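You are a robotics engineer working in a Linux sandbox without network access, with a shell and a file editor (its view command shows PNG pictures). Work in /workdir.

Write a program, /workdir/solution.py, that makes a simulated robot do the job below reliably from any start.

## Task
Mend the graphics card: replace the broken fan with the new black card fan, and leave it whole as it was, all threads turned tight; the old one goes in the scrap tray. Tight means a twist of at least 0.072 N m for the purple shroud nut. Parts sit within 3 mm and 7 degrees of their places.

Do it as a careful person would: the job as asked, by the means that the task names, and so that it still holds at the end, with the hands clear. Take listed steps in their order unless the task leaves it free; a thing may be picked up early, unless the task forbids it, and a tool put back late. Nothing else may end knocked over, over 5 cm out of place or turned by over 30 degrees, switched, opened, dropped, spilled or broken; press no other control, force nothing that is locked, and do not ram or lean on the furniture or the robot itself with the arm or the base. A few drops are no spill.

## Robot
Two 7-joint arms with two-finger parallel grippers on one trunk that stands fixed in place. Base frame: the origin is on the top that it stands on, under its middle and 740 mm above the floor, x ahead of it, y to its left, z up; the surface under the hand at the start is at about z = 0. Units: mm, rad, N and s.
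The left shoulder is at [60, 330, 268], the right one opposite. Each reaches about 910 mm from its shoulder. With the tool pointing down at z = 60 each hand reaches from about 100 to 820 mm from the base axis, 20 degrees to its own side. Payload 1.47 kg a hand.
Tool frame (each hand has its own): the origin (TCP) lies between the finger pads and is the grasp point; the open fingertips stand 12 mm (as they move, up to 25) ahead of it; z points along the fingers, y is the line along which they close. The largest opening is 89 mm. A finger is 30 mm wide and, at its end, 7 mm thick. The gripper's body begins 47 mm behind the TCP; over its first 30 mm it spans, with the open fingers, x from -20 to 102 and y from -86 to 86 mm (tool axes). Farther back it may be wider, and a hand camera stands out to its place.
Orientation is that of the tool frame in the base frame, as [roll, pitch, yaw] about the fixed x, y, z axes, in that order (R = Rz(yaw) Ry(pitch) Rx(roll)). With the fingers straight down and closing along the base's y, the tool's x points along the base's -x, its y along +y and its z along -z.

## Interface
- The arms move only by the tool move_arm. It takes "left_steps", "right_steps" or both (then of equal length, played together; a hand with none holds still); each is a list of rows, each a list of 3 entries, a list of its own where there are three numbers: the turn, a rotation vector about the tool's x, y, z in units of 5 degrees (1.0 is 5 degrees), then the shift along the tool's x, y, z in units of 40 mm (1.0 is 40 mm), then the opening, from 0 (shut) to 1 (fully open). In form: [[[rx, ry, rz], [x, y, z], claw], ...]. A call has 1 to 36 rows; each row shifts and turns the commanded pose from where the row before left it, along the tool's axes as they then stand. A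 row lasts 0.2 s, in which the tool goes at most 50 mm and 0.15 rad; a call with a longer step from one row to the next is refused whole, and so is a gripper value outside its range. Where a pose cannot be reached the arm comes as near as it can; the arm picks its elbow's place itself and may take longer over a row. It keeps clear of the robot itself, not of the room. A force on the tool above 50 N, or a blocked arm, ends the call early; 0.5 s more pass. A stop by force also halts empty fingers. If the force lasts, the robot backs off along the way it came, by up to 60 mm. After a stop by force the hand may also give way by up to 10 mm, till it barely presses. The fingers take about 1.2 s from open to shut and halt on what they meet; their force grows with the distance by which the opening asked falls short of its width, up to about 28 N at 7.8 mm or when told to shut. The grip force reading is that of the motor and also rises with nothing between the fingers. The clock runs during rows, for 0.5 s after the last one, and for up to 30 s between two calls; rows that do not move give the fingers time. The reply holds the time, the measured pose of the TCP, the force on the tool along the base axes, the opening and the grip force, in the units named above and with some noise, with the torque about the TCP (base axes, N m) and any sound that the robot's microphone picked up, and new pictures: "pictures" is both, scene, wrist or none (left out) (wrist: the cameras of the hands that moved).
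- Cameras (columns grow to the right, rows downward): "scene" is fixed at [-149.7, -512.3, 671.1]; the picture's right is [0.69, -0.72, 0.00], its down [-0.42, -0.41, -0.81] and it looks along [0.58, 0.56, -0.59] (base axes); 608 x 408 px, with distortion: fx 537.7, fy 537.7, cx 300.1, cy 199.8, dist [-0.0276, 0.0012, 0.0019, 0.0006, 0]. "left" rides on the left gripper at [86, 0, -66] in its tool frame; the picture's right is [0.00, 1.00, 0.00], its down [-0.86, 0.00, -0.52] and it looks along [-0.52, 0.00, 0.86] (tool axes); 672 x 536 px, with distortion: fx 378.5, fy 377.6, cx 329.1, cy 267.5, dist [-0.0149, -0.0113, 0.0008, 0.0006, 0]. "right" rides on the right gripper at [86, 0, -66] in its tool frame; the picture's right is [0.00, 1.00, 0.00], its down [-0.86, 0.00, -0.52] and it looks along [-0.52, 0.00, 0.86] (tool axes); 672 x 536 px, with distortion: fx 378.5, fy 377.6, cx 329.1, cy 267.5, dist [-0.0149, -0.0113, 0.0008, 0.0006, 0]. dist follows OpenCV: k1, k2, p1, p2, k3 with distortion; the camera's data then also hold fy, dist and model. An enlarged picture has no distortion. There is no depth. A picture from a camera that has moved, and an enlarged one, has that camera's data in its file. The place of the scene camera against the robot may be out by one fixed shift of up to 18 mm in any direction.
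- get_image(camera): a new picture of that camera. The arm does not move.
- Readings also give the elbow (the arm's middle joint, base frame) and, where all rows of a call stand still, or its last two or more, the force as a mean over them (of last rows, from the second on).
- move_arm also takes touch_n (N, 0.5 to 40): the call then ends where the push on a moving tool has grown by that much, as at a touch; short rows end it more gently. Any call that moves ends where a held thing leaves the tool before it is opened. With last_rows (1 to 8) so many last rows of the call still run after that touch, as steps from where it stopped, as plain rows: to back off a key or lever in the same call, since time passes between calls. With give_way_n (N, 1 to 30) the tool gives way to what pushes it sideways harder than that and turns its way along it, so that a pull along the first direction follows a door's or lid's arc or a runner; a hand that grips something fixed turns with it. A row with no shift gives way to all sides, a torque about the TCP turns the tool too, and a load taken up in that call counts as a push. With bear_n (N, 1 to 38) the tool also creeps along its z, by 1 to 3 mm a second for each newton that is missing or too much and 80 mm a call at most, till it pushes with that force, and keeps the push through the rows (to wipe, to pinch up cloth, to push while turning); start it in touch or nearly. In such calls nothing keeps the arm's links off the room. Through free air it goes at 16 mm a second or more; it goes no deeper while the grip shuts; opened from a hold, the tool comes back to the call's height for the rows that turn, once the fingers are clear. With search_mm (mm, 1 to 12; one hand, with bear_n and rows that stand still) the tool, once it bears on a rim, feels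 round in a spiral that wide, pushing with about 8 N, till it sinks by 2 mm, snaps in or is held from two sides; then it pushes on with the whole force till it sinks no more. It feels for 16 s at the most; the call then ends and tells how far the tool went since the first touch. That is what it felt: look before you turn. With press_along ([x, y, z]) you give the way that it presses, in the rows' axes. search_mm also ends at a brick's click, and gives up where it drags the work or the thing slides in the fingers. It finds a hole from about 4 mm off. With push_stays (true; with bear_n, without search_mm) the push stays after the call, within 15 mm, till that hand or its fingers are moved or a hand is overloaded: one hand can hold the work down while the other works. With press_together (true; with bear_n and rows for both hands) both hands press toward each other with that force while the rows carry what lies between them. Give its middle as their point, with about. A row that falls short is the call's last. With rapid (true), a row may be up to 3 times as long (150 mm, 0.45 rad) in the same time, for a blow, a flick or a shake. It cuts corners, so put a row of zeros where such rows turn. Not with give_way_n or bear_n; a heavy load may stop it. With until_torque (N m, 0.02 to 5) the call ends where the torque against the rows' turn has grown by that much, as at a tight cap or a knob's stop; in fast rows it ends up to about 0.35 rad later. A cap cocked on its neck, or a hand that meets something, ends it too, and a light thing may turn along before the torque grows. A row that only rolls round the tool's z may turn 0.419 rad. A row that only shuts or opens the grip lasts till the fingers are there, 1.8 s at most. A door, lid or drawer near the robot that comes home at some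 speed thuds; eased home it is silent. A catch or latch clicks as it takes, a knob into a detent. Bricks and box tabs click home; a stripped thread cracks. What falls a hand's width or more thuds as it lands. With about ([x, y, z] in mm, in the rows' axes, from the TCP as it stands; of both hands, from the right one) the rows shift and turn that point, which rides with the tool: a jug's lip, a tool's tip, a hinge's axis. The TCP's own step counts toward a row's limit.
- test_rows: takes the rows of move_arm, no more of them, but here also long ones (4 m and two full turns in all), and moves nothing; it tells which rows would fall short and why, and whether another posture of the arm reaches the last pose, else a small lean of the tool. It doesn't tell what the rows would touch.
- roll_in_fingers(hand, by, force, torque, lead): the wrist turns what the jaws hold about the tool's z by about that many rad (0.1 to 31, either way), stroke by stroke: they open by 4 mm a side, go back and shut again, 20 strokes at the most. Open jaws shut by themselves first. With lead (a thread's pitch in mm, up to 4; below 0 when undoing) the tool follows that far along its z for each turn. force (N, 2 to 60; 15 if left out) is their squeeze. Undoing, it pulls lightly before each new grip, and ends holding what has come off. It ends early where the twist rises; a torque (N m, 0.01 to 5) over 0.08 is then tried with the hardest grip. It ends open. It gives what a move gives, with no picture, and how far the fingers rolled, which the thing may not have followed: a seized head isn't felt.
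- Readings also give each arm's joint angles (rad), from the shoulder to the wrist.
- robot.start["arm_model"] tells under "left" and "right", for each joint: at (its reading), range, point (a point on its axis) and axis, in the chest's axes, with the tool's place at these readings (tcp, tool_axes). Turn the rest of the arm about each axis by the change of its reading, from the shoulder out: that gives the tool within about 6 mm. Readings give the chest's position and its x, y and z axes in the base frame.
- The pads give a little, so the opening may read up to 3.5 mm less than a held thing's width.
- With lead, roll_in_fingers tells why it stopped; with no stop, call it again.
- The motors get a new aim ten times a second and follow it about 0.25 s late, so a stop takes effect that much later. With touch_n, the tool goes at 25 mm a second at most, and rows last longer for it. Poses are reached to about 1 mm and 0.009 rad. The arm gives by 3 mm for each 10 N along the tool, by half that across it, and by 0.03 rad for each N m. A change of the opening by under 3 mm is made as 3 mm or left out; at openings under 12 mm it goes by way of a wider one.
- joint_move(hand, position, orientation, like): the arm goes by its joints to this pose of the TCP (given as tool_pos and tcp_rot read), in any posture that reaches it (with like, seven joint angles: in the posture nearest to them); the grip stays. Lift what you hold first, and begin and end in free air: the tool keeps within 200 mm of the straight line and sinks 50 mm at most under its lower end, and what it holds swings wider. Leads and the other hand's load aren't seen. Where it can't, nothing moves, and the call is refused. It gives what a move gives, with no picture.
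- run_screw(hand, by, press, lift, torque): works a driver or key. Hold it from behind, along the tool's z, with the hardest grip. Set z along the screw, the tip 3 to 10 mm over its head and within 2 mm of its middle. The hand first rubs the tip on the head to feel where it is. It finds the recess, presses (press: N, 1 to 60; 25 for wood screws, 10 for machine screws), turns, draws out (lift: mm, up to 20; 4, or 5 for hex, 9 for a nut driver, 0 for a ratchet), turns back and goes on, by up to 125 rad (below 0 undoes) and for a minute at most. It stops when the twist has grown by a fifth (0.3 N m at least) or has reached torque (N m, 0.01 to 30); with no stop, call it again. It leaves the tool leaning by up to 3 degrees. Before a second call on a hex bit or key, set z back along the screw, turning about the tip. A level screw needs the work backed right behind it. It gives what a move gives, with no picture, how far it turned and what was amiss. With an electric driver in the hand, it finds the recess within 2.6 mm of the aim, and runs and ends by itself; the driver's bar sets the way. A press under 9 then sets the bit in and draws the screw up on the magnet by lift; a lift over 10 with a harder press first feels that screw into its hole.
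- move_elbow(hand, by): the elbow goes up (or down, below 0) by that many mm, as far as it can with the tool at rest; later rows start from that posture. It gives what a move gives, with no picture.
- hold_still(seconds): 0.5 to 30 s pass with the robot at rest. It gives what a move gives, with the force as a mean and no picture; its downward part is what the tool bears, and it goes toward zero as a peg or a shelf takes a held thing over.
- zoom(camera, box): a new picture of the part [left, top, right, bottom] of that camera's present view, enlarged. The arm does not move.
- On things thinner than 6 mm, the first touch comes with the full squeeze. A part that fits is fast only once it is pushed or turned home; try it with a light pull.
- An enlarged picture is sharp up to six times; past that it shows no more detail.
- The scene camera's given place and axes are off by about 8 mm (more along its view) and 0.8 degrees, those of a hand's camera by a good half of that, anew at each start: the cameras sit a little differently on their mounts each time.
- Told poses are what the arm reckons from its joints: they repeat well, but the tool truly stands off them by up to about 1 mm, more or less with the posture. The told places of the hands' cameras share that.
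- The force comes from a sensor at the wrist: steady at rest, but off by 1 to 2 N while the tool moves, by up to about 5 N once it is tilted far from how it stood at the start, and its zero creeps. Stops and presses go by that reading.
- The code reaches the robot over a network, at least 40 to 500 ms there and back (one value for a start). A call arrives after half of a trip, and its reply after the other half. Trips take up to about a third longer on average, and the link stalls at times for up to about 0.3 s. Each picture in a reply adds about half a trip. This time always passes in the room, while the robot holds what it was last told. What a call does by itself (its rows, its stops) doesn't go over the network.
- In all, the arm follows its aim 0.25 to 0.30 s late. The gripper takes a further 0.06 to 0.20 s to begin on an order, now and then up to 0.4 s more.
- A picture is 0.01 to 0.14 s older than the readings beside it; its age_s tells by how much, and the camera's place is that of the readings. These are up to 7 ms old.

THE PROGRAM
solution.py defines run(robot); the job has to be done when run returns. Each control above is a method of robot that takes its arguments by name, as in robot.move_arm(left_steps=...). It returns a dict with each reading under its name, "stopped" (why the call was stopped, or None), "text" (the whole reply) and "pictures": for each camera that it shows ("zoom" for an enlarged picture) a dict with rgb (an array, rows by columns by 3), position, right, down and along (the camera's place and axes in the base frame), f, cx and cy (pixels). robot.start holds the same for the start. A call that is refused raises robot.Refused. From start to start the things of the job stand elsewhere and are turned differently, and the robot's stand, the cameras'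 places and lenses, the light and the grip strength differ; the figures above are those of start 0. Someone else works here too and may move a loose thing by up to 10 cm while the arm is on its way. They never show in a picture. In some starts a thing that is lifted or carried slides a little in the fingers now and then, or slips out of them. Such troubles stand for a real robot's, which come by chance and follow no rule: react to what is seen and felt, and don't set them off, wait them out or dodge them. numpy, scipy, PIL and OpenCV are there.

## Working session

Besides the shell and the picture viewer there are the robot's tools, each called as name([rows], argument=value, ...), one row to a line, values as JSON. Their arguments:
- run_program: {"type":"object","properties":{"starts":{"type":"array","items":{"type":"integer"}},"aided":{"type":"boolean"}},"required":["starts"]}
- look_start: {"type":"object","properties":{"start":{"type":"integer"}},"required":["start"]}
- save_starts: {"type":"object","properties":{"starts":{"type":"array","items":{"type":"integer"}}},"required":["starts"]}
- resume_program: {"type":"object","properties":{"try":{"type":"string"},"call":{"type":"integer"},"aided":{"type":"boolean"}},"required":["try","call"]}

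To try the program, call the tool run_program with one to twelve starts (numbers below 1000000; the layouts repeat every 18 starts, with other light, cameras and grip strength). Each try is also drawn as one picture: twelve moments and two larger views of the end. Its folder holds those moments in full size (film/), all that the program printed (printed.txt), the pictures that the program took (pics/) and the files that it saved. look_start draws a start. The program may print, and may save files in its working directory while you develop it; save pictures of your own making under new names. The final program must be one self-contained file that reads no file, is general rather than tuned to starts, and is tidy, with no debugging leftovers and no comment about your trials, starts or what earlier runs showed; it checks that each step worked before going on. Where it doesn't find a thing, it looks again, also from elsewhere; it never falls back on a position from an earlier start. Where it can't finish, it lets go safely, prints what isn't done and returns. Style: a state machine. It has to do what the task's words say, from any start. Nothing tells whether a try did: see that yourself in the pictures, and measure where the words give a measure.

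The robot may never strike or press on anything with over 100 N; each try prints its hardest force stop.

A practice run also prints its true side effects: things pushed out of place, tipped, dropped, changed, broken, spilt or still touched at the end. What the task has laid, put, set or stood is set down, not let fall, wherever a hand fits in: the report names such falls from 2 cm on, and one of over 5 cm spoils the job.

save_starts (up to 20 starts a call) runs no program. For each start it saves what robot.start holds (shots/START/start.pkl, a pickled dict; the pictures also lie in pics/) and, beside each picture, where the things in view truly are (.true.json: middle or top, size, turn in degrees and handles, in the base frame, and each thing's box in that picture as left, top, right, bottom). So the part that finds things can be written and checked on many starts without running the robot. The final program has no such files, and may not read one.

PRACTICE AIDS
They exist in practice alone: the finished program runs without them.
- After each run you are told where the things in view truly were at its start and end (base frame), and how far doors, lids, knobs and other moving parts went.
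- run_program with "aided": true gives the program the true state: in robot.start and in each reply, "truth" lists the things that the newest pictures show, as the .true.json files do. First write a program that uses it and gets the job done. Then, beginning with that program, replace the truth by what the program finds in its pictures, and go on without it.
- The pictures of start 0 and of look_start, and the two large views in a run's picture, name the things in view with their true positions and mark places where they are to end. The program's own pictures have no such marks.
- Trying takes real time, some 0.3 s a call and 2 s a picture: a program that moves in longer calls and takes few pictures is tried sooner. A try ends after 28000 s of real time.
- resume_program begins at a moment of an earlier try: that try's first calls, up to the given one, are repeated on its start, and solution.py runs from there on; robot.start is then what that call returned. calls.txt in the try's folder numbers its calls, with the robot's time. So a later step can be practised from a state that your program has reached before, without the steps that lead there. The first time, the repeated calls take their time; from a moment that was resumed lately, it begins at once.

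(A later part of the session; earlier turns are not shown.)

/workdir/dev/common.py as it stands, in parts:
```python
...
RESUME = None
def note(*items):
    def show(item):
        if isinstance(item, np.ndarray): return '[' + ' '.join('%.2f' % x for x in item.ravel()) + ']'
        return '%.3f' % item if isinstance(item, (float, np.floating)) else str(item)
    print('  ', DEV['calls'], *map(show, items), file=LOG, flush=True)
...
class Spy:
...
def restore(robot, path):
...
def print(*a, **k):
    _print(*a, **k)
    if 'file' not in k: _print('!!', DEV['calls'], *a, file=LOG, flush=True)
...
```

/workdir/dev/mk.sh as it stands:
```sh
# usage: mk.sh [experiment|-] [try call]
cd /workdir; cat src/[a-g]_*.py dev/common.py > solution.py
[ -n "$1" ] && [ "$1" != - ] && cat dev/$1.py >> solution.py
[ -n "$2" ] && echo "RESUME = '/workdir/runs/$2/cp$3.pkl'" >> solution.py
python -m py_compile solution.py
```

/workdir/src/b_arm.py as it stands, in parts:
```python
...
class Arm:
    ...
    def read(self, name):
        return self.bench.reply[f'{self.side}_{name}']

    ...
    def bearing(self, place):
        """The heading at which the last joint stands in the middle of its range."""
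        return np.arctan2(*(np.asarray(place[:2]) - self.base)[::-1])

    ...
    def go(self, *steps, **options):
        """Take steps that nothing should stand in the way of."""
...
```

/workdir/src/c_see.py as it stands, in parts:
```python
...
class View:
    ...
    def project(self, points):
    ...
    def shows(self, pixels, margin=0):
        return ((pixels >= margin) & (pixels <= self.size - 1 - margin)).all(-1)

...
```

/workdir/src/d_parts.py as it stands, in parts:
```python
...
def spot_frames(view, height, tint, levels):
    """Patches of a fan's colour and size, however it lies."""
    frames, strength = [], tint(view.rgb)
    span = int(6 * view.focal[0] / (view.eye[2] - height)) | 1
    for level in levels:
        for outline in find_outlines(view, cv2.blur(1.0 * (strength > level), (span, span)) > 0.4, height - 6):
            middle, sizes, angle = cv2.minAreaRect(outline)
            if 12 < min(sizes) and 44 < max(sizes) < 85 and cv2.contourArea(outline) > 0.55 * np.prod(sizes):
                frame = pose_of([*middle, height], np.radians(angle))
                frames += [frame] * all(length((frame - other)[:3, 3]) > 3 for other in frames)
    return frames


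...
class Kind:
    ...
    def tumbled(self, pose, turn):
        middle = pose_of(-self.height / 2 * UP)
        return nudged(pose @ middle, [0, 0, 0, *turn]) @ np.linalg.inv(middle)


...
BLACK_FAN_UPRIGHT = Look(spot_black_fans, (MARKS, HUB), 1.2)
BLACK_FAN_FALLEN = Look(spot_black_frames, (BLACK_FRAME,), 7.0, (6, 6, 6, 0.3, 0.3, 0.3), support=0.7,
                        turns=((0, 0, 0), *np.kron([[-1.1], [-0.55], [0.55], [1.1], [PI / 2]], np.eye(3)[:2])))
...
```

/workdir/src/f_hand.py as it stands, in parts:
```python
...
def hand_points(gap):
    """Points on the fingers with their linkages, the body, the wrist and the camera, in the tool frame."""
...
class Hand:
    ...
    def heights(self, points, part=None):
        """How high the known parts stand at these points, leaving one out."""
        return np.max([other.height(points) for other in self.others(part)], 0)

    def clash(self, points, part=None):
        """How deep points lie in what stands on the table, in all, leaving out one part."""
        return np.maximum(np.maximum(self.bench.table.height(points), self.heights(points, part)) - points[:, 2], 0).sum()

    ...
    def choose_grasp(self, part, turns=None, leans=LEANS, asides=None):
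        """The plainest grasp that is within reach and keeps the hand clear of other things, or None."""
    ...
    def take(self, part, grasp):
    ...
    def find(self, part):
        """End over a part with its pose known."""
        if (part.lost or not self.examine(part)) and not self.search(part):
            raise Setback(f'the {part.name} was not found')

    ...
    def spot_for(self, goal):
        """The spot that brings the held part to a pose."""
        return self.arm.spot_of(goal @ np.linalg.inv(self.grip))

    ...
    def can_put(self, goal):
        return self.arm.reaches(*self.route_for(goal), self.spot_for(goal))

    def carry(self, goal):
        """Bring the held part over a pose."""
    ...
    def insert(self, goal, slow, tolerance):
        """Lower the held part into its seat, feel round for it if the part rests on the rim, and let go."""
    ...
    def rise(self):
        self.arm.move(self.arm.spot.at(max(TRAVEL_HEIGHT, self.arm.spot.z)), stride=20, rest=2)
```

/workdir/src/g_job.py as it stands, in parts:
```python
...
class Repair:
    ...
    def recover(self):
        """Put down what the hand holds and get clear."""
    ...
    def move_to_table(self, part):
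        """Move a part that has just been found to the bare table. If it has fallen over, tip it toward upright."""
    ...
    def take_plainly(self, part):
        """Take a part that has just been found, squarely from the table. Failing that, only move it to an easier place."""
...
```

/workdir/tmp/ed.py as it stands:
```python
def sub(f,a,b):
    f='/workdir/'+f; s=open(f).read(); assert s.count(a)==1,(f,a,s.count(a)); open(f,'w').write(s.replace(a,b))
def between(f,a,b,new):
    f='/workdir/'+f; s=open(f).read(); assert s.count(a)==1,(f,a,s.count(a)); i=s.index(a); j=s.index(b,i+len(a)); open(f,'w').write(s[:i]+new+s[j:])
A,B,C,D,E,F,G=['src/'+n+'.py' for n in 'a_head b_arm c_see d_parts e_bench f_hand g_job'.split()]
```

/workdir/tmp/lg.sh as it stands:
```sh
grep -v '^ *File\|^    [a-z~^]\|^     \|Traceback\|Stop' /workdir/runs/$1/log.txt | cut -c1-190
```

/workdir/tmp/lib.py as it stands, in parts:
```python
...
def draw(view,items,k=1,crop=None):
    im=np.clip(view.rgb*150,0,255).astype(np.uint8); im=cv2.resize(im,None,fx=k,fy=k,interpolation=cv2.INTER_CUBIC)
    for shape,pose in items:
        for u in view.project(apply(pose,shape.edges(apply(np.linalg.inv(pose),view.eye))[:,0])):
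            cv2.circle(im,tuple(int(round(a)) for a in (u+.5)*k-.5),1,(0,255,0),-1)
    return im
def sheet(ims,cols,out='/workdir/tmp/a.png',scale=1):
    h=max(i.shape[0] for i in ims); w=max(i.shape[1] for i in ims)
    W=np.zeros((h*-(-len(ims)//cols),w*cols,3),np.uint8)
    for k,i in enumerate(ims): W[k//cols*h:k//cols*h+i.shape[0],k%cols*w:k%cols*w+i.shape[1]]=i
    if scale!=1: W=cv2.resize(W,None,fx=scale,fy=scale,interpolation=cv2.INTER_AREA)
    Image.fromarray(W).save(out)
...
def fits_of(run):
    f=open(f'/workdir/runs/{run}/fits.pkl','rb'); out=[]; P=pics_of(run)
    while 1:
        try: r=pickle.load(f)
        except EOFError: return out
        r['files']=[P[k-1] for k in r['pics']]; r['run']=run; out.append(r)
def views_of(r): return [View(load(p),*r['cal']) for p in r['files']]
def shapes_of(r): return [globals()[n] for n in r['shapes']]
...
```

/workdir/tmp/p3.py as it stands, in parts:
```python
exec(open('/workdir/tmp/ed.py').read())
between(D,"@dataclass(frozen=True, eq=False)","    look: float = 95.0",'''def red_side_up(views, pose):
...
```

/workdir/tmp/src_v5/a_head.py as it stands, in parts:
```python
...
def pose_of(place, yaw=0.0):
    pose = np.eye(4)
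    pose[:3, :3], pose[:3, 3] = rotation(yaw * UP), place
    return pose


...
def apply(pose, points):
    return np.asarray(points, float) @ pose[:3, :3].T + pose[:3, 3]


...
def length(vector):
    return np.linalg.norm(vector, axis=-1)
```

resume_program(try="035_start198", call=373)

```text
start 198: the program ran to its end; ended at 956 s after 120 calls; force stops 0; side effects: none; picture: runs/040_start198/film.png
truly, at the start (base frame, mm): black card fan middle [330.0, -64.0, 36.0], turned -90.0 degrees; black card fan middle [430.0, -196.0, 6.0], turned 92.0 degrees; white fan shroud middle [330.0, -100.0, 45.0], turned -90.0 degrees; purple shroud nut middle [309.0, -24.0, 52.0], turned -90.0 degrees; purple shroud nut middle [351.0, -24.0, 52.0], turned -90.0 degrees; purple shroud nut middle [309.0, -176.0, 52.0], turned -90.0 degrees; purple shroud nut middle [351.0, -176.0, 52.0], turned -90.0 degrees; broken fan middle [330.0, -136.0, 36.0], turned -90.0 degrees; scrap tray top [315.0, 130.0, 4.0], turned -90.0 degrees; scrap tray middle [315.0, 130.0, 12.0], turned -90.0 degrees; twin fan card middle [330.0, -100.0, 34.0], turned -90.0 degrees; graphics card leaflet middle [610.0, -208.0, 133.0], turned -95.0 degrees; blue controller card middle [390.0, 363.0, 36.0], turned -90.0 degrees; yellow backup module middle [280.0, 345.0, 20.0], turned -90.0 degrees
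truly, at the end (base frame, mm): black card fan middle [330.0, -63.0, 36.0], turned -90.0 degrees; black card fan middle [430.0, -196.0, 6.0], turned 92.0 degrees; white fan shroud middle [212.0, -99.0, 10.0], turned -90.0 degrees; purple shroud nut middle [194.0, 35.0, 7.0], turned -24.0 degrees; purple shroud nut middle [430.0, 50.0, 7.0], turned -19.0 degrees; purple shroud nut middle [326.0, -280.0, 7.0], turned -35.0 degrees; purple shroud nut middle [371.0, -238.0, 7.0], turned 41.0 degrees; broken fan middle [316.0, 130.0, 10.0], turned 180.0 degrees; scrap tray top [315.0, 130.0, 4.0], turned -90.0 degrees; scrap tray middle [315.0, 130.0, 12.0], turned -90.0 degrees; yellow backup module middle [280.0, 345.0, 20.0], turned -90.0 degrees; twin fan card middle [330.0, -99.0, 34.0], turned -90.0 degrees; blue controller card middle [390.0, 363.0, 36.0], turned -90.0 degrees; black cage fan middle [290.0, 415.0, 22.0], turned -90.0 degrees; black cage fan middle [235.0, 415.0, 22.0], turned -90.0 degrees; white air filter middle [365.0, 460.0, 35.0], turned -90.0 degrees
EXCEPTION Stop()
```

```bash
cd /workdir && sh tmp/lg.sh 040_start198 | cut -c1-150; sh dev/mk.sh e_stop 035_start205 684
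```

```text
== scrap_fan turn 0 call 373 t 764.4
   378 sight scrap tray 0 [315.31 130.58 24.00] off [0.06 -0.06 0.00] tilt 0.000 support 1.000
   391 lead broken fan [324.83 55.84 12.00]
   396 sight broken fan 0 [323.76 54.98 11.18] off [-1.07 -0.86 -0.82] tilt 0.095 support 0.115
   396 sight broken fan 1 [188.31 55.09 4.35] off [-136.52 -0.75 -7.65] tilt 1.510 support 0.276
   412 lead broken fan [316.62 56.14 12.00]
   417 sight broken fan 0 [315.94 55.52 12.77] off [-0.68 -0.62 0.77] tilt 0.040 support 0.135
   417 sight broken fan 1 [174.29 54.45 7.37] off [-142.34 -1.69 -4.63] tilt 1.487 support 0.340
   430 lead broken fan [322.47 43.13 12.00]
   435 sight broken fan 0 [322.75 44.31 13.11] off [0.28 1.17 1.11] tilt 0.084 support 0.115
   435 sight broken fan 1 [317.72 38.54 24.41] off [-4.75 -4.59 12.41] tilt 1.565 support 0.847
   440 sight broken fan 0 [317.48 44.35 30.63] off [-0.14 -0.19 0.25] tilt 0.001 support 0.042
   440 sight broken fan 1 [317.77 38.71 24.51] off [0.15 -5.83 -5.86] tilt 1.562 support 0.833
   445 grip [-0.10 -0.44 15.74] opening 49.900 spot [317.79 44.71 44.96 -1.55 -0.00 0.01]
   446 park broken fan [194.55 110.19 24.60] [206.43 110.69 34.91 3.18 -0.04 0.86]
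   450 elbow 0.264 [193.8, -193.0, 495.7] [-0.43 -0.29 -0.36]
   454 lowered [0.04 -0.25 0.23] [0.10 0.20 0.70]
== scrap_fan turn 0 call 456 t 890.6
   461 sight scrap tray 0 [315.40 130.74 24.00] off [0.09 0.16 0.00] tilt 0.000 support 0.868
   466 sight broken fan 0 [201.23 110.49 12.28] off [6.64 0.56 -12.55] tilt 0.002 support 1.000
   471 sight broken fan 0 [200.99 110.40 11.93] off [-0.24 -0.10 -0.35] tilt 0.001 support 1.000
   475 grip [0.59 0.06 15.67] opening 49.900 spot [200.98 110.39 26.43 1.61 0.00 -0.00]
   481 lowered [0.54 0.49 0.13] [-0.20 0.40 0.60]
== scrap_fan turn 0 call 483 t 941.0
   488 sight scrap tray 0 [315.47 130.62 24.00] off [0.07 -0.12 0.00] tilt 0.000 support 0.737
   493 sight broken fan 0 [315.45 130.15 15.56] off [-0.49 -1.07 -0.57] tilt 0.004 support 1.000
== seat_fan turn 0 call 493 t 956.1
```

```bash
cd /workdir && cat > tmp/v6.py <<'E'
exec(open('/workdir/tmp/lib.py').read())
run=sys.argv[1]; F=fits_of(run); ims=[]
for call in map(int,sys.argv[2:]):
    rs=[r for r in F if r['call']==call]; r=rs[-1]; views=views_of(r); sh=shapes_of(r)
    for v in views:
        im=draw(v,[(s,r['found']) for s in sh])
        if 'FRAME' in r['shapes'][0]:
            tint=sh[0].tint; lv=-0.09 if tint is dusty else -0.45
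            span=int(6*v.focal[0]/(v.eye[2]-12))|1
            m=cv2.blur(1.0*(tint(v.rgb)>lv),(span,span))>0.4
            cv2.drawContours(im,cv2.findContours(m.astype(np.uint8),cv2.RETR_LIST,cv2.CHAIN_APPROX_NONE)[0],-1,(255,255,0),1)
        ims.append(im)
sheet(ims,4,scale=0.5)
E
python tmp/v6.py 040_start198 396 417 435 440
```

```text
(no output)
```

View /workdir/tmp/a.png

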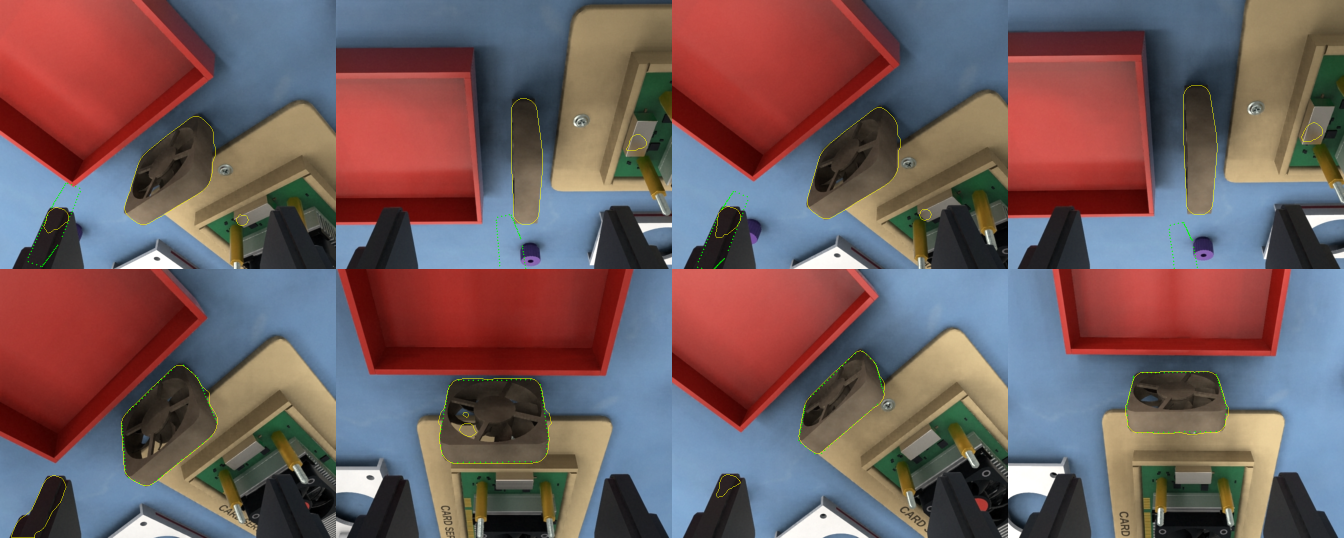

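```bash
cd /workdir && python - <<'E'
exec(open('/workdir/tmp/ed.py').read())
sub(D,"            if 12 < min(sizes) and 44 < max(sizes) < 85 and cv2.contourArea(outline) > 0.55 * np.prod(sizes):",
"            whole = view.shows(view.project(np.insert(outline, 2, height - 6, 1)), 3).all()\n            if whole and 11 < min(sizes) < 85 and 44 < max(sizes) < 115 and cv2.contourArea(outline) > 0.55 * np.prod(sizes):")
E
cat > dev/e_tumble.py <<'E'
def run(robot):
    repair, state = restore(Spy(robot), RESUME); arm, hand = repair.arm, repair.hand
    rng = np.random.default_rng(SEED)
    fan = getattr(repair, WHICH); card = repair.fixture.place
    def right_it():
        for k in range(8):
            try:
                hand.find(fan)
                note('FOUND', fan.place, 'slope', fan.slope)
                if repair.take_plainly(fan): return k
            except (Setback, robot.Refused) as s:
                print('  ', s); repair.recover()
        return None
    out = []
    for trial in range(TRIALS):
        k = right_it(); out.append(k)
        if k is None: break
        for _ in range(200):
            p = card + [rng.uniform(-80, 80), rng.uniform(-130, 200), 0]
            goal = pose_of([*p[:2], 0], arm.bearing(p) + rng.choice([-2.3, -1.8, 1.8, 2.3]))
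            edge = abs(p - card)[0] > 25 or abs(p - card)[1] > 85
            if not edge or p[0] < 150 or length(p[:2] - arm.base) < 250: continue
            goal[2, 3] = max(hand.heights(p + np.array(fan.kind.corners)).max(), 10) + rng.uniform(45, 75)
            goal = fan.kind.tumbled(goal, [0, -rng.uniform(0.5, 1.45), 0])
            if not hand.clash(apply(hand.spot_for(goal).pose, hand_points(80))) and hand.can_put(goal): break
        try:
            hand.carry(goal); arm.go(hand.spot_for(goal), rest=1); note('DROP', goal[:3, 3])
            fan.pose = goal; arm.go(80, rest=3); hand.held, fan.lost = None, True; hand.rise()
        except Setback as s:
            print('drop', s); repair.recover()
    print(out)
SEED, WHICH, TRIALS = 1, 'new_fan', 8
E
sh dev/mk.sh e_tumble 040_start198 493; ls runs/040_start198/*.pkl; grep -c . runs/040_start198/calls.txt; tail -3 runs/040_start198/calls.txt | cut -c1-150
```

```text
runs/040_start198/cp373.pkl
runs/040_start198/cp456.pkl
runs/040_start198/cp483.pkl
runs/040_start198/cp493.pkl
runs/040_start198/fits.pkl
493
491 952.8 s zoom
492 956.1 s move_arm
493 956.3 s zoom
```

resume_program(try="040_start198", call=493)

```text
start 198: the program ran to its end; ended at 1703 s after 439 calls; force stops 0; side effects: none; picture: runs/041_start198/film.png
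truly, at the start (base frame, mm): black card fan middle [330.0, -64.0, 36.0], turned -90.0 degrees; black card fan middle [430.0, -196.0, 6.0], turned 92.0 degrees; white fan shroud middle [330.0, -100.0, 45.0], turned -90.0 degrees; purple shroud nut middle [309.0, -24.0, 52.0], turned -90.0 degrees; purple shroud nut middle [351.0, -24.0, 52.0], turned -90.0 degrees; purple shroud nut middle [309.0, -176.0, 52.0], turned -90.0 degrees; purple shroud nut middle [351.0, -176.0, 52.0], turned -90.0 degrees; broken fan middle [330.0, -136.0, 36.0], turned -90.0 degrees; scrap tray top [315.0, 130.0, 4.0], turned -90.0 degrees; scrap tray middle [315.0, 130.0, 12.0], turned -90.0 degrees; twin fan card middle [330.0, -100.0, 34.0], turned -90.0 degrees; graphics card leaflet middle [610.0, -208.0, 133.0], turned -95.0 degrees; blue controller card middle [390.0, 363.0, 36.0], turned -90.0 degrees; yellow backup module middle [280.0, 345.0, 20.0], turned -90.0 degrees
truly, at the end (base frame, mm): black card fan middle [330.0, -63.0, 36.0], turned -90.0 degrees; black card fan middle [414.0, 69.0, 13.0], turned 8.0 degrees; white fan shroud middle [212.0, -99.0, 10.0], turned -90.0 degrees; purple shroud nut middle [194.0, 35.0, 7.0], turned -24.0 degrees; purple shroud nut middle [438.0, 47.0, 7.0], turned -2.0 degrees; purple shroud nut middle [326.0, -280.0, 7.0], turned -35.0 degrees; purple shroud nut middle [371.0, -238.0, 7.0], turned 41.0 degrees; broken fan middle [313.0, 141.0, 10.0], turned -168.0 degrees; scrap tray top [315.0, 130.0, 4.0], turned -90.0 degrees; scrap tray middle [315.0, 130.0, 12.0], turned -90.0 degrees; twin fan card middle [330.0, -99.0, 34.0], turned -90.0 degrees; blue controller card middle [390.0, 363.0, 36.0], turned -90.0 degrees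; yellow backup module middle [280.0, 345.0, 20.0], turned -90.0 degrees; graphics card leaflet middle [610.0, -208.0, 133.0], turned -95.0 degrees; black cage fan middle [290.0, 415.0, 22.0], turned -90.0 degrees; black cage fan middle [235.0, 415.0, 22.0], turned -90.0 degrees
[0, 1, 1, 1, 1, 1, 1, 1]
```

```bash
cd /workdir; sh tmp/lg.sh 041_start198 | grep -v "elbow\|lowered\|grip" | cut -c1-140
```

```text
   499 sight new fan 0 [430.34 -195.56 12.33] off [-0.86 -0.60 0.33] tilt 0.003 support 1.000
   499 FOUND [430.34 -195.56 12.33] slope 0.003
   508 DROP [331.59 88.63 87.30]
   523 lead new fan [323.35 103.22 16.00]
   531 sight new fan 0 [322.04 97.20 32.39] off [-1.30 -6.02 16.39] tilt 0.161 support 1.000
   536 sight new fan 0 [322.22 97.06 31.87] off [0.18 -0.14 -0.52] tilt 0.160 support 1.000
   536 FOUND [322.22 97.06 31.87] slope 0.160
   542 park new fan [190.00 110.00 12.00] [190.00 110.25 27.77 1.57 -0.00 -0.00]
   556 sight new fan 0 [190.29 110.29 12.09] off [0.18 0.17 0.56] tilt 0.004 support 1.000
   556 FOUND [190.29 110.29 12.09] slope 0.004
   567 DROP [317.33 48.95 78.41]
   582 lead new fan [342.27 29.72 12.00]
   589 sight new fan 0 [341.39 28.85 17.23] off [-0.88 -0.86 5.23] tilt 0.225 support 1.000
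   594 sight new fan 0 [341.35 28.56 17.10] off [-0.04 -0.29 -0.13] tilt 0.227 support 1.000
   594 FOUND [341.35 28.56 17.10] slope 0.227
   600 park new fan [190.00 110.00 12.00] [190.00 109.81 26.64 1.57 -0.00 -0.00]
   614 sight new fan 0 [190.19 110.40 12.03] off [0.21 0.28 -0.13] tilt 0.002 support 1.000
   614 FOUND [190.19 110.40 12.03] slope 0.002
   625 DROP [303.31 -81.87 88.83]
   640 lead new fan [231.82 -56.81 22.00]
   650 sight new fan 0 [230.83 -57.48 21.98] off [-0.99 -0.67 -0.02] tilt 0.001 support 1.000
   655 sight new fan 0 [230.72 -57.50 21.96] off [-0.11 -0.02 -0.03] tilt 0.003 support 1.000
   655 FOUND [230.72 -57.50 21.96] slope 0.003
   661 park new fan [190.00 110.00 12.00] [190.00 109.76 27.24 1.57 -0.00 -0.00]
   673 sight new fan 0 [189.84 109.92 12.41] off [0.03 0.32 0.95] tilt 0.004 support 1.000
   673 FOUND [189.84 109.92 12.41] slope 0.004
   684 DROP [283.51 -137.69 80.85]
   699 lead new fan [273.01 -179.67 17.00]
   706 sight new fan 0 [274.36 -179.94 20.02] off [1.35 -0.27 3.02] tilt 0.074 support 0.163
   706 sight new fan 1 [269.07 -178.53 21.53] off [-3.94 1.14 4.53] tilt 0.455 support 0.806
   711 sight new fan 0 [268.94 -178.47 21.20] off [-0.14 0.06 -0.33] tilt 0.455 support 1.000
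   711 FOUND [268.94 -178.47 21.20] slope 0.455
   717 park new fan [340.00 -355.00 12.00] [351.80 -355.00 31.95 0.00 -0.00 0.50]
   732 sight new fan 0 [340.21 -354.85 11.91] off [0.43 0.28 0.30] tilt 0.004 support 1.000
   732 FOUND [340.21 -354.85 11.91] slope 0.004
   747 DROP [293.93 -172.93 89.40]
   762 lead new fan [230.77 -188.67 12.00]
   768 sight new fan 0 [228.84 -188.35 10.42] off [-1.92 0.32 -1.58] tilt 0.024 support 0.169
   768 sight new fan 1 [227.58 -189.53 19.65] off [-3.18 -0.86 7.65] tilt 0.327 support 0.826
   775 sight new fan 0 [228.55 -189.36 20.60] off [0.97 0.17 0.95] tilt 0.330 support 1.000
   775 FOUND [228.55 -189.36 20.60] slope 0.330
   781 park new fan [340.00 -355.00 12.00] [348.17 -355.00 30.73 0.00 -0.00 0.35]
   796 sight new fan 0 [341.44 -355.02 12.19] off [0.08 0.00 0.52] tilt 0.006 support 1.000
   796 FOUND [341.44 -355.02 12.19] slope 0.006
   811 DROP [384.42 -28.45 64.42]
   826 lead new fan [434.22 -23.87 12.00]
   831 sight new fan 0 [433.45 -25.21 12.94] off [-0.78 -1.34 0.94] tilt 0.007 support 0.031
   831 sight new fan 1 [425.83 -22.46 25.23] off [-8.39 1.41 13.23] tilt 1.571 support 0.910
   836 sight new fan 0 [428.54 -26.17 33.20] off [2.13 2.26 1.97] tilt 0.081 support 0.094
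   836 sight new fan 1 [426.97 -34.85 24.44] off [0.56 -6.41 -6.78] tilt 1.572 support 0.944
   836 FOUND [426.40 -28.87 30.45] slope 1.569
   842 park new fan [443.47 -20.68 24.57] [439.59 -9.76 34.32 -1.23 -0.82 -0.29]
   857 sight new fan 0 [442.32 -15.18 12.12] off [-1.72 5.44 -11.86] tilt 0.005 support 1.000
   862 sight new fan 0 [442.13 -15.19 12.24] off [-0.19 -0.01 0.13] tilt 0.005 support 1.000
   862 FOUND [442.13 -15.19 12.24] slope 0.005
   873 DROP [280.04 42.47 71.40]
   888 lead new fan [234.70 11.72 12.00]
   896 sight new fan 0 [233.72 11.72 18.43] off [-0.98 0.00 6.43] tilt 0.175 support 1.000
   901 sight new fan 0 [233.70 11.31 18.09] off [-0.02 -0.41 -0.35] tilt 0.178 support 1.000
   901 FOUND [233.70 11.31 18.09] slope 0.178
   907 park new fan [190.00 110.00 12.00] [190.00 109.79 26.82 1.57 0.00 0.00]
   919 sight new fan 0 [189.79 110.62 11.72] off [-0.14 -0.09 -0.25] tilt 0.003 support 1.000
   919 FOUND [189.79 110.62 11.72] slope 0.003
   930 DROP [388.03 64.18 67.50]
!! 932 [0, 1, 1, 1, 1, 1, 1, 1]
```

```bash
cd /workdir && python - <<'E'
exec(open('/workdir/tmp/ed.py').read())
f='dev/e_tumble.py'
sub(f,"                if repair.take_plainly(fan): return k\n","""                g = hand.choose_grasp(fan, None, [-0.5])
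                if fan.stands_on_table and g and not g.clash: hand.take(fan, g); return k
                repair.move_to_table(fan)
""")
sub(f,"-rng.uniform(0.5, 1.45)","-rng.uniform(1.6, 2.0)")
sub(f,"SEED, WHICH, TRIALS = 1, 'new_fan', 8","SEED, WHICH, TRIALS = 2, 'new_fan', 7")
E
sh dev/mk.sh e_tumble 040_start198 493
```

```text
(no output)
```

resume_program(try="040_start198", call=493)

```text
start 198: the program ran to its end; ended at 1630 s after 378 calls; force stops 0; side effects: none; picture: runs/042_start198/film.png
truly, at the start (base frame, mm): black card fan middle [330.0, -64.0, 36.0], turned -90.0 degrees; black card fan middle [430.0, -196.0, 6.0], turned 92.0 degrees; white fan shroud middle [330.0, -100.0, 45.0], turned -90.0 degrees; purple shroud nut middle [309.0, -24.0, 52.0], turned -90.0 degrees; purple shroud nut middle [351.0, -24.0, 52.0], turned -90.0 degrees; purple shroud nut middle [309.0, -176.0, 52.0], turned -90.0 degrees; purple shroud nut middle [351.0, -176.0, 52.0], turned -90.0 degrees; broken fan middle [330.0, -136.0, 36.0], turned -90.0 degrees; scrap tray top [315.0, 130.0, 4.0], turned -90.0 degrees; scrap tray middle [315.0, 130.0, 12.0], turned -90.0 degrees; twin fan card middle [330.0, -100.0, 34.0], turned -90.0 degrees; graphics card leaflet middle [610.0, -208.0, 133.0], turned -95.0 degrees; blue controller card middle [390.0, 363.0, 36.0], turned -90.0 degrees; yellow backup module middle [280.0, 345.0, 20.0], turned -90.0 degrees
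truly, at the end (base frame, mm): black card fan middle [330.0, -64.0, 36.0], turned -90.0 degrees; black card fan middle [260.0, 0.0, 15.0], turned -66.0 degrees; white fan shroud middle [212.0, -99.0, 10.0], turned -90.0 degrees; purple shroud nut middle [430.0, 50.0, 7.0], turned -19.0 degrees; purple shroud nut middle [326.0, -280.0, 7.0], turned -35.0 degrees; purple shroud nut middle [371.0, -238.0, 7.0], turned 41.0 degrees; broken fan middle [316.0, 130.0, 10.0], turned 180.0 degrees; scrap tray top [315.0, 130.0, 4.0], turned -90.0 degrees; twin fan card middle [330.0, -99.0, 34.0], turned -90.0 degrees; scrap tray middle [315.0, 130.0, 12.0], turned -90.0 degrees; yellow backup module middle [280.0, 345.0, 20.0], turned -90.0 degrees; graphics card leaflet middle [610.0, -208.0, 133.0], turned -95.0 degrees; black cage fan middle [290.0, 415.0, 22.0], turned -90.0 degrees; black cage fan middle [235.0, 415.0, 22.0], turned -90.0 degrees
[0, 1, 2, 0, 0, 1, 1]
```

```bash
cd /workdir && sh tmp/lg.sh 042_start198 | grep -v "elbow\|grip\|sight new fan 0.*support 0.[012]" | cut -c1-140; sed -i "s/^SEED.*/SEED, WHICH, TRIALS = 3, 'old_fan', 7/" dev/e_tumble.py; sh dev/mk.sh e_tumble 035_start205 684
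```

```text
   499 sight new fan 0 [430.32 -195.80 12.31] off [-0.89 -0.84 0.31] tilt 0.002 support 1.000
   499 FOUND [430.32 -195.80 12.31] slope 0.002
   516 DROP [289.99 -125.54 70.16]
   531 lead new fan [280.81 -146.71 17.00]
   540 sight new fan 1 [276.96 -144.87 27.60] off [-3.85 1.84 10.60] tilt 0.607 support 0.924
   545 sight new fan 0 [276.67 -144.37 28.95] off [-0.29 0.50 1.35] tilt 0.614 support 1.000
   545 FOUND [276.67 -144.37 28.95] slope 0.614
   551 park new fan [370.00 -340.00 12.00] [378.27 -340.00 31.01 0.00 -0.00 0.35]
   559 lowered [-0.24 -0.03 0.42] [-0.20 0.60 0.80]
   566 sight new fan 0 [369.59 -340.06 11.75] off [-0.17 -0.03 -0.67] tilt 0.003 support 1.000
   566 FOUND [369.59 -340.06 11.75] slope 0.003
   587 DROP [353.04 -38.70 92.22]
   602 lead new fan [466.06 -8.02 12.00]
   610 sight new fan 1 [465.68 -8.86 11.48] off [-0.38 -0.83 -0.52] tilt 0.007 support 0.924
   615 sight new fan 1 [465.57 -8.67 11.64] off [-0.06 0.18 0.16] tilt 0.009 support 0.931
   615 FOUND [465.63 -8.68 11.64] slope 3.133
   621 park new fan [458.11 -19.35 26.24] [452.40 -2.25 36.52 -1.25 -1.05 -0.35]
   627 lowered [-0.18 0.15 -0.01] [-0.10 0.30 0.50]
   634 sight new fan 1 [457.08 -15.47 25.07] off [-0.86 3.73 -1.16] tilt 1.570 support 0.958
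   634 FOUND [458.98 -21.16 31.07] slope 1.571
   643 park new fan [458.55 -20.65 24.56] [454.78 -9.37 34.71 -1.25 -0.82 -0.28]
   648 lowered [0.02 0.47 -0.11] [0.10 0.40 0.70]
   657 sight new fan 0 [456.77 -15.23 11.31] off [-1.79 4.95 -13.14] tilt 0.006 support 1.000
   662 sight new fan 0 [456.93 -15.13 12.17] off [0.16 0.10 0.86] tilt 0.002 support 1.000
   662 FOUND [456.93 -15.13 12.17] slope 0.002
   671 DROP [402.62 1.35 53.62]
   686 lead new fan [435.09 -26.52 12.00]
   692 sight new fan 0 [434.84 -26.17 11.25] off [-0.25 0.35 -0.75] tilt 0.004 support 1.000
   697 sight new fan 0 [434.95 -26.07 11.72] off [0.11 0.11 0.47] tilt 0.002 support 1.000
   697 FOUND [434.95 -26.07 11.72] slope 0.002
   710 DROP [406.72 -27.83 60.57]
   725 lead new fan [436.39 -70.42 12.00]
   731 sight new fan 0 [435.20 -70.64 11.69] off [-1.19 -0.22 -0.31] tilt 0.001 support 1.000
   736 sight new fan 0 [435.20 -70.58 11.63] off [-0.01 0.06 -0.06] tilt 0.001 support 1.000
   736 FOUND [435.20 -70.58 11.63] slope 0.001
   747 DROP [249.54 49.51 75.18]
   762 lead new fan [298.40 30.32 12.00]
   770 sight new fan 0 [297.19 30.69 17.52] off [-1.21 0.37 5.52] tilt 0.169 support 1.000
   775 sight new fan 0 [297.19 30.75 17.49] off [0.00 0.06 -0.04] tilt 0.170 support 1.000
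   775 FOUND [297.19 30.75 17.49] slope 0.170
   781 park new fan [190.00 110.00 12.00] [190.00 109.81 26.82 1.57 -0.00 -0.00]
   786 lowered [0.29 -0.38 0.38] [0.50 0.50 0.10]
   793 sight new fan 0 [190.56 109.19 12.05] off [0.27 -0.43 -0.33] tilt 0.003 support 1.000
   793 FOUND [190.56 109.19 12.05] slope 0.003
   802 DROP [254.35 -126.36 72.74]
   817 lead new fan [272.01 -143.27 17.00]
   827 sight new fan 1 [272.23 -142.49 27.44] off [0.21 0.78 10.44] tilt 0.569 support 0.868
   834 sight new fan 0 [272.31 -142.28 27.42] off [0.08 0.21 -0.02] tilt 0.570 support 1.000
   834 FOUND [272.31 -142.28 27.42] slope 0.570
   840 park new fan [385.00 -325.00 12.00] [389.22 -325.00 29.73 0.00 -0.00 0.20]
   850 lowered [0.46 0.11 0.08] [0.20 -0.20 0.80]
   857 sight new fan 0 [385.71 -324.81 11.93] off [0.25 0.08 -0.15] tilt 0.003 support 1.000
   857 FOUND [385.71 -324.81 11.93] slope 0.003
   869 DROP [298.21 -21.31 87.26]
!! 871 [0, 1, 2, 0, 0, 1, 1]
```

resume_program(try="035_start205", call=684)

```text
start 205: the program ran to its end; ended at 2266 s after 400 calls; force stops 0; side effects: none; picture: runs/043_start205/film.png
truly, at the start (base frame, mm): black card fan middle [280.0, -14.0, 36.0], turned -90.0 degrees; black card fan middle [139.0, -147.0, 6.0], turned 42.0 degrees; white fan shroud middle [280.0, -50.0, 45.0], turned -90.0 degrees; purple shroud nut middle [259.0, 26.0, 52.0], turned -90.0 degrees; purple shroud nut middle [301.0, 26.0, 52.0], turned -90.0 degrees; purple shroud nut middle [259.0, -126.0, 52.0], turned -90.0 degrees; purple shroud nut middle [301.0, -126.0, 52.0], turned -90.0 degrees; broken fan middle [280.0, -86.0, 36.0], turned -90.0 degrees; scrap tray top [265.0, 180.0, 4.0], turned -90.0 degrees; graphics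 card leaflet middle [505.0, -20.0, 133.0], turned -89.0 degrees; twin fan card middle [280.0, -50.0, 34.0], turned -90.0 degrees; scrap tray middle [265.0, 180.0, 12.0], turned -90.0 degrees; blue controller card middle [340.0, 413.0, 36.0], turned -90.0 degrees; yellow backup module middle [230.0, 395.0, 20.0], turned -90.0 degrees; white air filter middle [365.0, 510.0, 35.0], turned -90.0 degrees; white air filter middle [315.0, 510.0, 35.0], turned -90.0 degrees
truly, at the end (base frame, mm): black card fan middle [280.0, -15.0, 36.0], turned -90.0 degrees; black card fan middle [139.0, -147.0, 6.0], turned 42.0 degrees; white fan shroud middle [340.0, -370.0, 10.0], turned -180.0 degrees; purple shroud nut middle [315.0, -229.0, 7.0], turned 1.0 degrees; purple shroud nut middle [175.0, 31.0, 7.0], turned -1.0 degrees; purple shroud nut middle [326.0, -291.0, 7.0], turned 11.0 degrees; broken fan middle [281.0, -206.0, 9.0], turned 20.0 degrees; scrap tray top [265.0, 180.0, 4.0], turned -90.0 degrees; twin fan card middle [280.0, -50.0, 34.0], turned -90.0 degrees; graphics card leaflet middle [505.0, -20.0, 133.0], turned -89.0 degrees; scrap tray middle [265.0, 180.0, 12.0], turned -90.0 degrees
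[1, 1, 1, 1, 1, 1, 1]
```

```bash
cd /workdir && sh tmp/lg.sh 043_start205 | grep -v "elbow\|grip\|lowered\|sight broken fan 0.*support 0.[012]" | cut -c1-130
```

```text
   697 lead broken fan [310.77 105.72 12.00]
   704 sight broken fan 1 [321.47 100.30 22.91] off [10.70 -5.42 10.91] tilt 0.633 support 0.778
   709 sight broken fan 1 [321.65 100.97 23.58] off [0.18 0.67 0.67] tilt 0.627 support 0.951
   709 FOUND [321.65 100.97 23.58] slope 0.627
   715 park broken fan [160.00 95.00 12.00] [160.00 99.65 29.77 1.57 -0.20 -0.00]
   727 sight broken fan 1 [160.36 94.92 11.14] off [0.10 -0.20 -0.10] tilt 0.032 support 0.826
   727 FOUND [160.36 94.92 11.14] slope 0.032
   735 DROP [211.81 -94.67 72.06]
   750 lead broken fan [160.46 -95.27 12.00]
   757 sight broken fan 0 [159.37 -95.66 18.44] off [-1.09 -0.39 6.44] tilt 0.282 support 1.000
   766 sight broken fan 0 [159.46 -95.47 18.18] off [0.09 0.18 -0.26] tilt 0.270 support 1.000
   766 FOUND [159.46 -95.47 18.18] slope 0.270
   772 park broken fan [160.00 -25.00 12.00] [160.00 -24.51 27.30 1.57 -0.00 -0.00]
   784 sight broken fan 0 [160.00 -24.41 11.87] off [-0.21 -0.10 -0.13] tilt 0.007 support 1.000
   784 FOUND [160.00 -24.41 11.87] slope 0.007
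   793 DROP [239.22 10.76 98.74]
   808 lead broken fan [215.43 -11.87 12.00]
   816 sight broken fan 0 [215.63 -12.71 12.76] off [0.20 -0.84 0.76] tilt 0.341 support 0.323
   816 sight broken fan 1 [218.34 -13.34 21.13] off [2.91 -1.48 9.13] tilt 0.426 support 0.785
   821 sight broken fan 0 [218.56 -13.11 22.52] off [0.21 0.23 1.39] tilt 0.406 support 1.000
   821 FOUND [218.56 -13.11 22.52] slope 0.406
   827 park broken fan [160.00 -25.00 12.00] [160.00 -25.37 27.30 1.57 -0.00 -0.00]
   839 sight broken fan 0 [159.74 -25.24 11.81] off [0.21 -0.14 -0.59] tilt 0.007 support 1.000
   839 FOUND [159.74 -25.24 11.81] slope 0.007
   847 DROP [223.76 71.27 76.05]
   862 lead broken fan [250.81 76.48 17.00]
   869 sight broken fan 0 [250.77 78.66 21.20] off [-0.04 2.18 4.20] tilt 0.272 support 1.000
   874 sight broken fan 0 [250.79 78.62 20.82] off [0.03 -0.04 -0.38] tilt 0.276 support 1.000
   874 FOUND [250.79 78.62 20.82] slope 0.276
   880 park broken fan [160.00 95.00 12.00] [160.00 90.41 30.27 1.57 0.20 0.00]
   892 sight broken fan 0 [159.59 94.89 11.79] off [-0.13 -0.04 -0.22] tilt 0.007 support 1.000
   892 FOUND [159.59 94.89 11.79] slope 0.007
   900 DROP [216.06 -76.75 78.06]
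   915 lead broken fan [184.81 -91.85 12.00]
   925 sight broken fan 1 [187.17 -90.79 24.25] off [2.36 1.06 12.25] tilt 1.579 support 0.847
   930 sight broken fan 1 [187.23 -90.69 23.96] off [-3.10 5.20 -6.34] tilt 1.583 support 0.771
   930 FOUND [190.41 -95.77 30.04] slope 1.583
   936 park broken fan [158.96 -20.48 24.50] [156.32 -8.92 34.27 -1.35 -0.86 -0.20]
   951 sight broken fan 0 [156.84 -13.63 11.73] off [-1.54 6.20 -12.18] tilt 0.006 support 1.000
   956 sight broken fan 0 [156.87 -13.94 11.80] off [0.03 -0.31 0.08] tilt 0.007 support 0.948
   956 FOUND [156.87 -13.94 11.80] slope 0.007
   967 DROP [310.22 -103.06 83.51]
   982 lead broken fan [337.46 -76.26 17.00]
   987 sight broken fan 1 [340.35 -72.31 20.76] off [2.89 3.95 3.76] tilt 0.449 support 0.889
   992 sight broken fan 1 [340.52 -72.19 20.96] off [0.17 0.11 0.19] tilt 0.463 support 0.903
   992 FOUND [340.52 -72.19 20.96] slope 0.463
   998 park broken fan [160.00 -25.00 12.00] [160.00 -19.78 29.57 1.57 -0.20 -0.00]
   1013 sight broken fan 1 [160.13 -24.98 11.20] off [0.06 -0.10 -1.02] tilt 0.037 support 0.826
   1013 FOUND [160.13 -24.98 11.20] slope 0.037
   1022 DROP [302.87 -1.41 96.99]
   1037 lead broken fan [383.12 -20.97 12.00]
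   1042 sight broken fan 1 [372.92 -28.60 23.96] off [-10.20 -7.62 11.96] tilt 1.577 support 0.882
   1047 sight broken fan 1 [372.52 -28.81 24.39] off [-5.85 -2.72 -5.61] tilt 1.580 support 0.743
   1047 FOUND [377.95 -26.26 30.44] slope 1.580
   1053 park broken fan [164.60 95.45 24.52] [176.44 96.62 33.92 3.24 -0.09 0.87]
   1068 sight broken fan 0 [169.79 96.36 11.96] off [5.34 1.06 -12.05] tilt 0.008 support 1.000
   1073 sight broken fan 0 [169.71 96.07 11.46] off [-0.08 -0.29 -0.50] tilt 0.004 support 1.000
   1073 FOUND [169.71 96.07 11.46] slope 0.004
   1082 DROP [260.09 -166.73 64.17]
!! 1084 [1, 1, 1, 1, 1, 1, 1]
```

```bash
cd /workdir && sed -i 's/0.3, 0.3, 0.3), support=0.7,/0.3, 0.3, 0.3), support=0.63,/' src/d_parts.py && sh dev/mk.sh && cp -r src tmp/src_v6 && cat tmp/stat.py
```

```text
import sys,re,glob,os,numpy as np
for d in sorted(glob.glob(f'/workdir/runs/{sys.argv[1]}_start*'),key=lambda d:int(d.split('start')[1])):
    log=open(d+'/log.txt').read(); L=[l for l in open(d+'/trace.txt')]
    E=np.array([[int(l.split()[0])]+eval(re.findall(r'\[[^]]*\]',l)[2]) for l in L]); E=E[E[:,0]>3]
    m=re.search(r'card \[(\S+) (\S+) \S+\] \S+ tray',log); cy=float(m[2]) if m else 0
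    k=E[:,2].argmin(); s=int(d.split('start')[1])
    def mn(p): 
        v=[float(x) for x in re.findall(p,log)]; return '%.2f'%min(v) if v else '-'
    def mx(p): 
        v=[float(x) for x in re.findall(p,log)]; return '%.2f'%max(v) if v else '-'
    print(s,'L%d'%(s%18),'wall %.0f@%d'%(E[k,2]-cy+520,E[k,0]),'minz %.0f'%E[:,3].min(),'scat',mx(r'scatter (\S+)'),'tug',mn(r'tug \d+ (\S+)'),'stud',mn(r'on stud .* support (\S+)'),'card',mn(r'card .* support (\S+)'),'hand',mn(r'slid .* support (\S+)'),'felt',log.count(' felt '),'miss',*[x[:3] for x in re.findall(r'miss (\d\.\d+)',log)],'!!',log.count('!!')-1)
```

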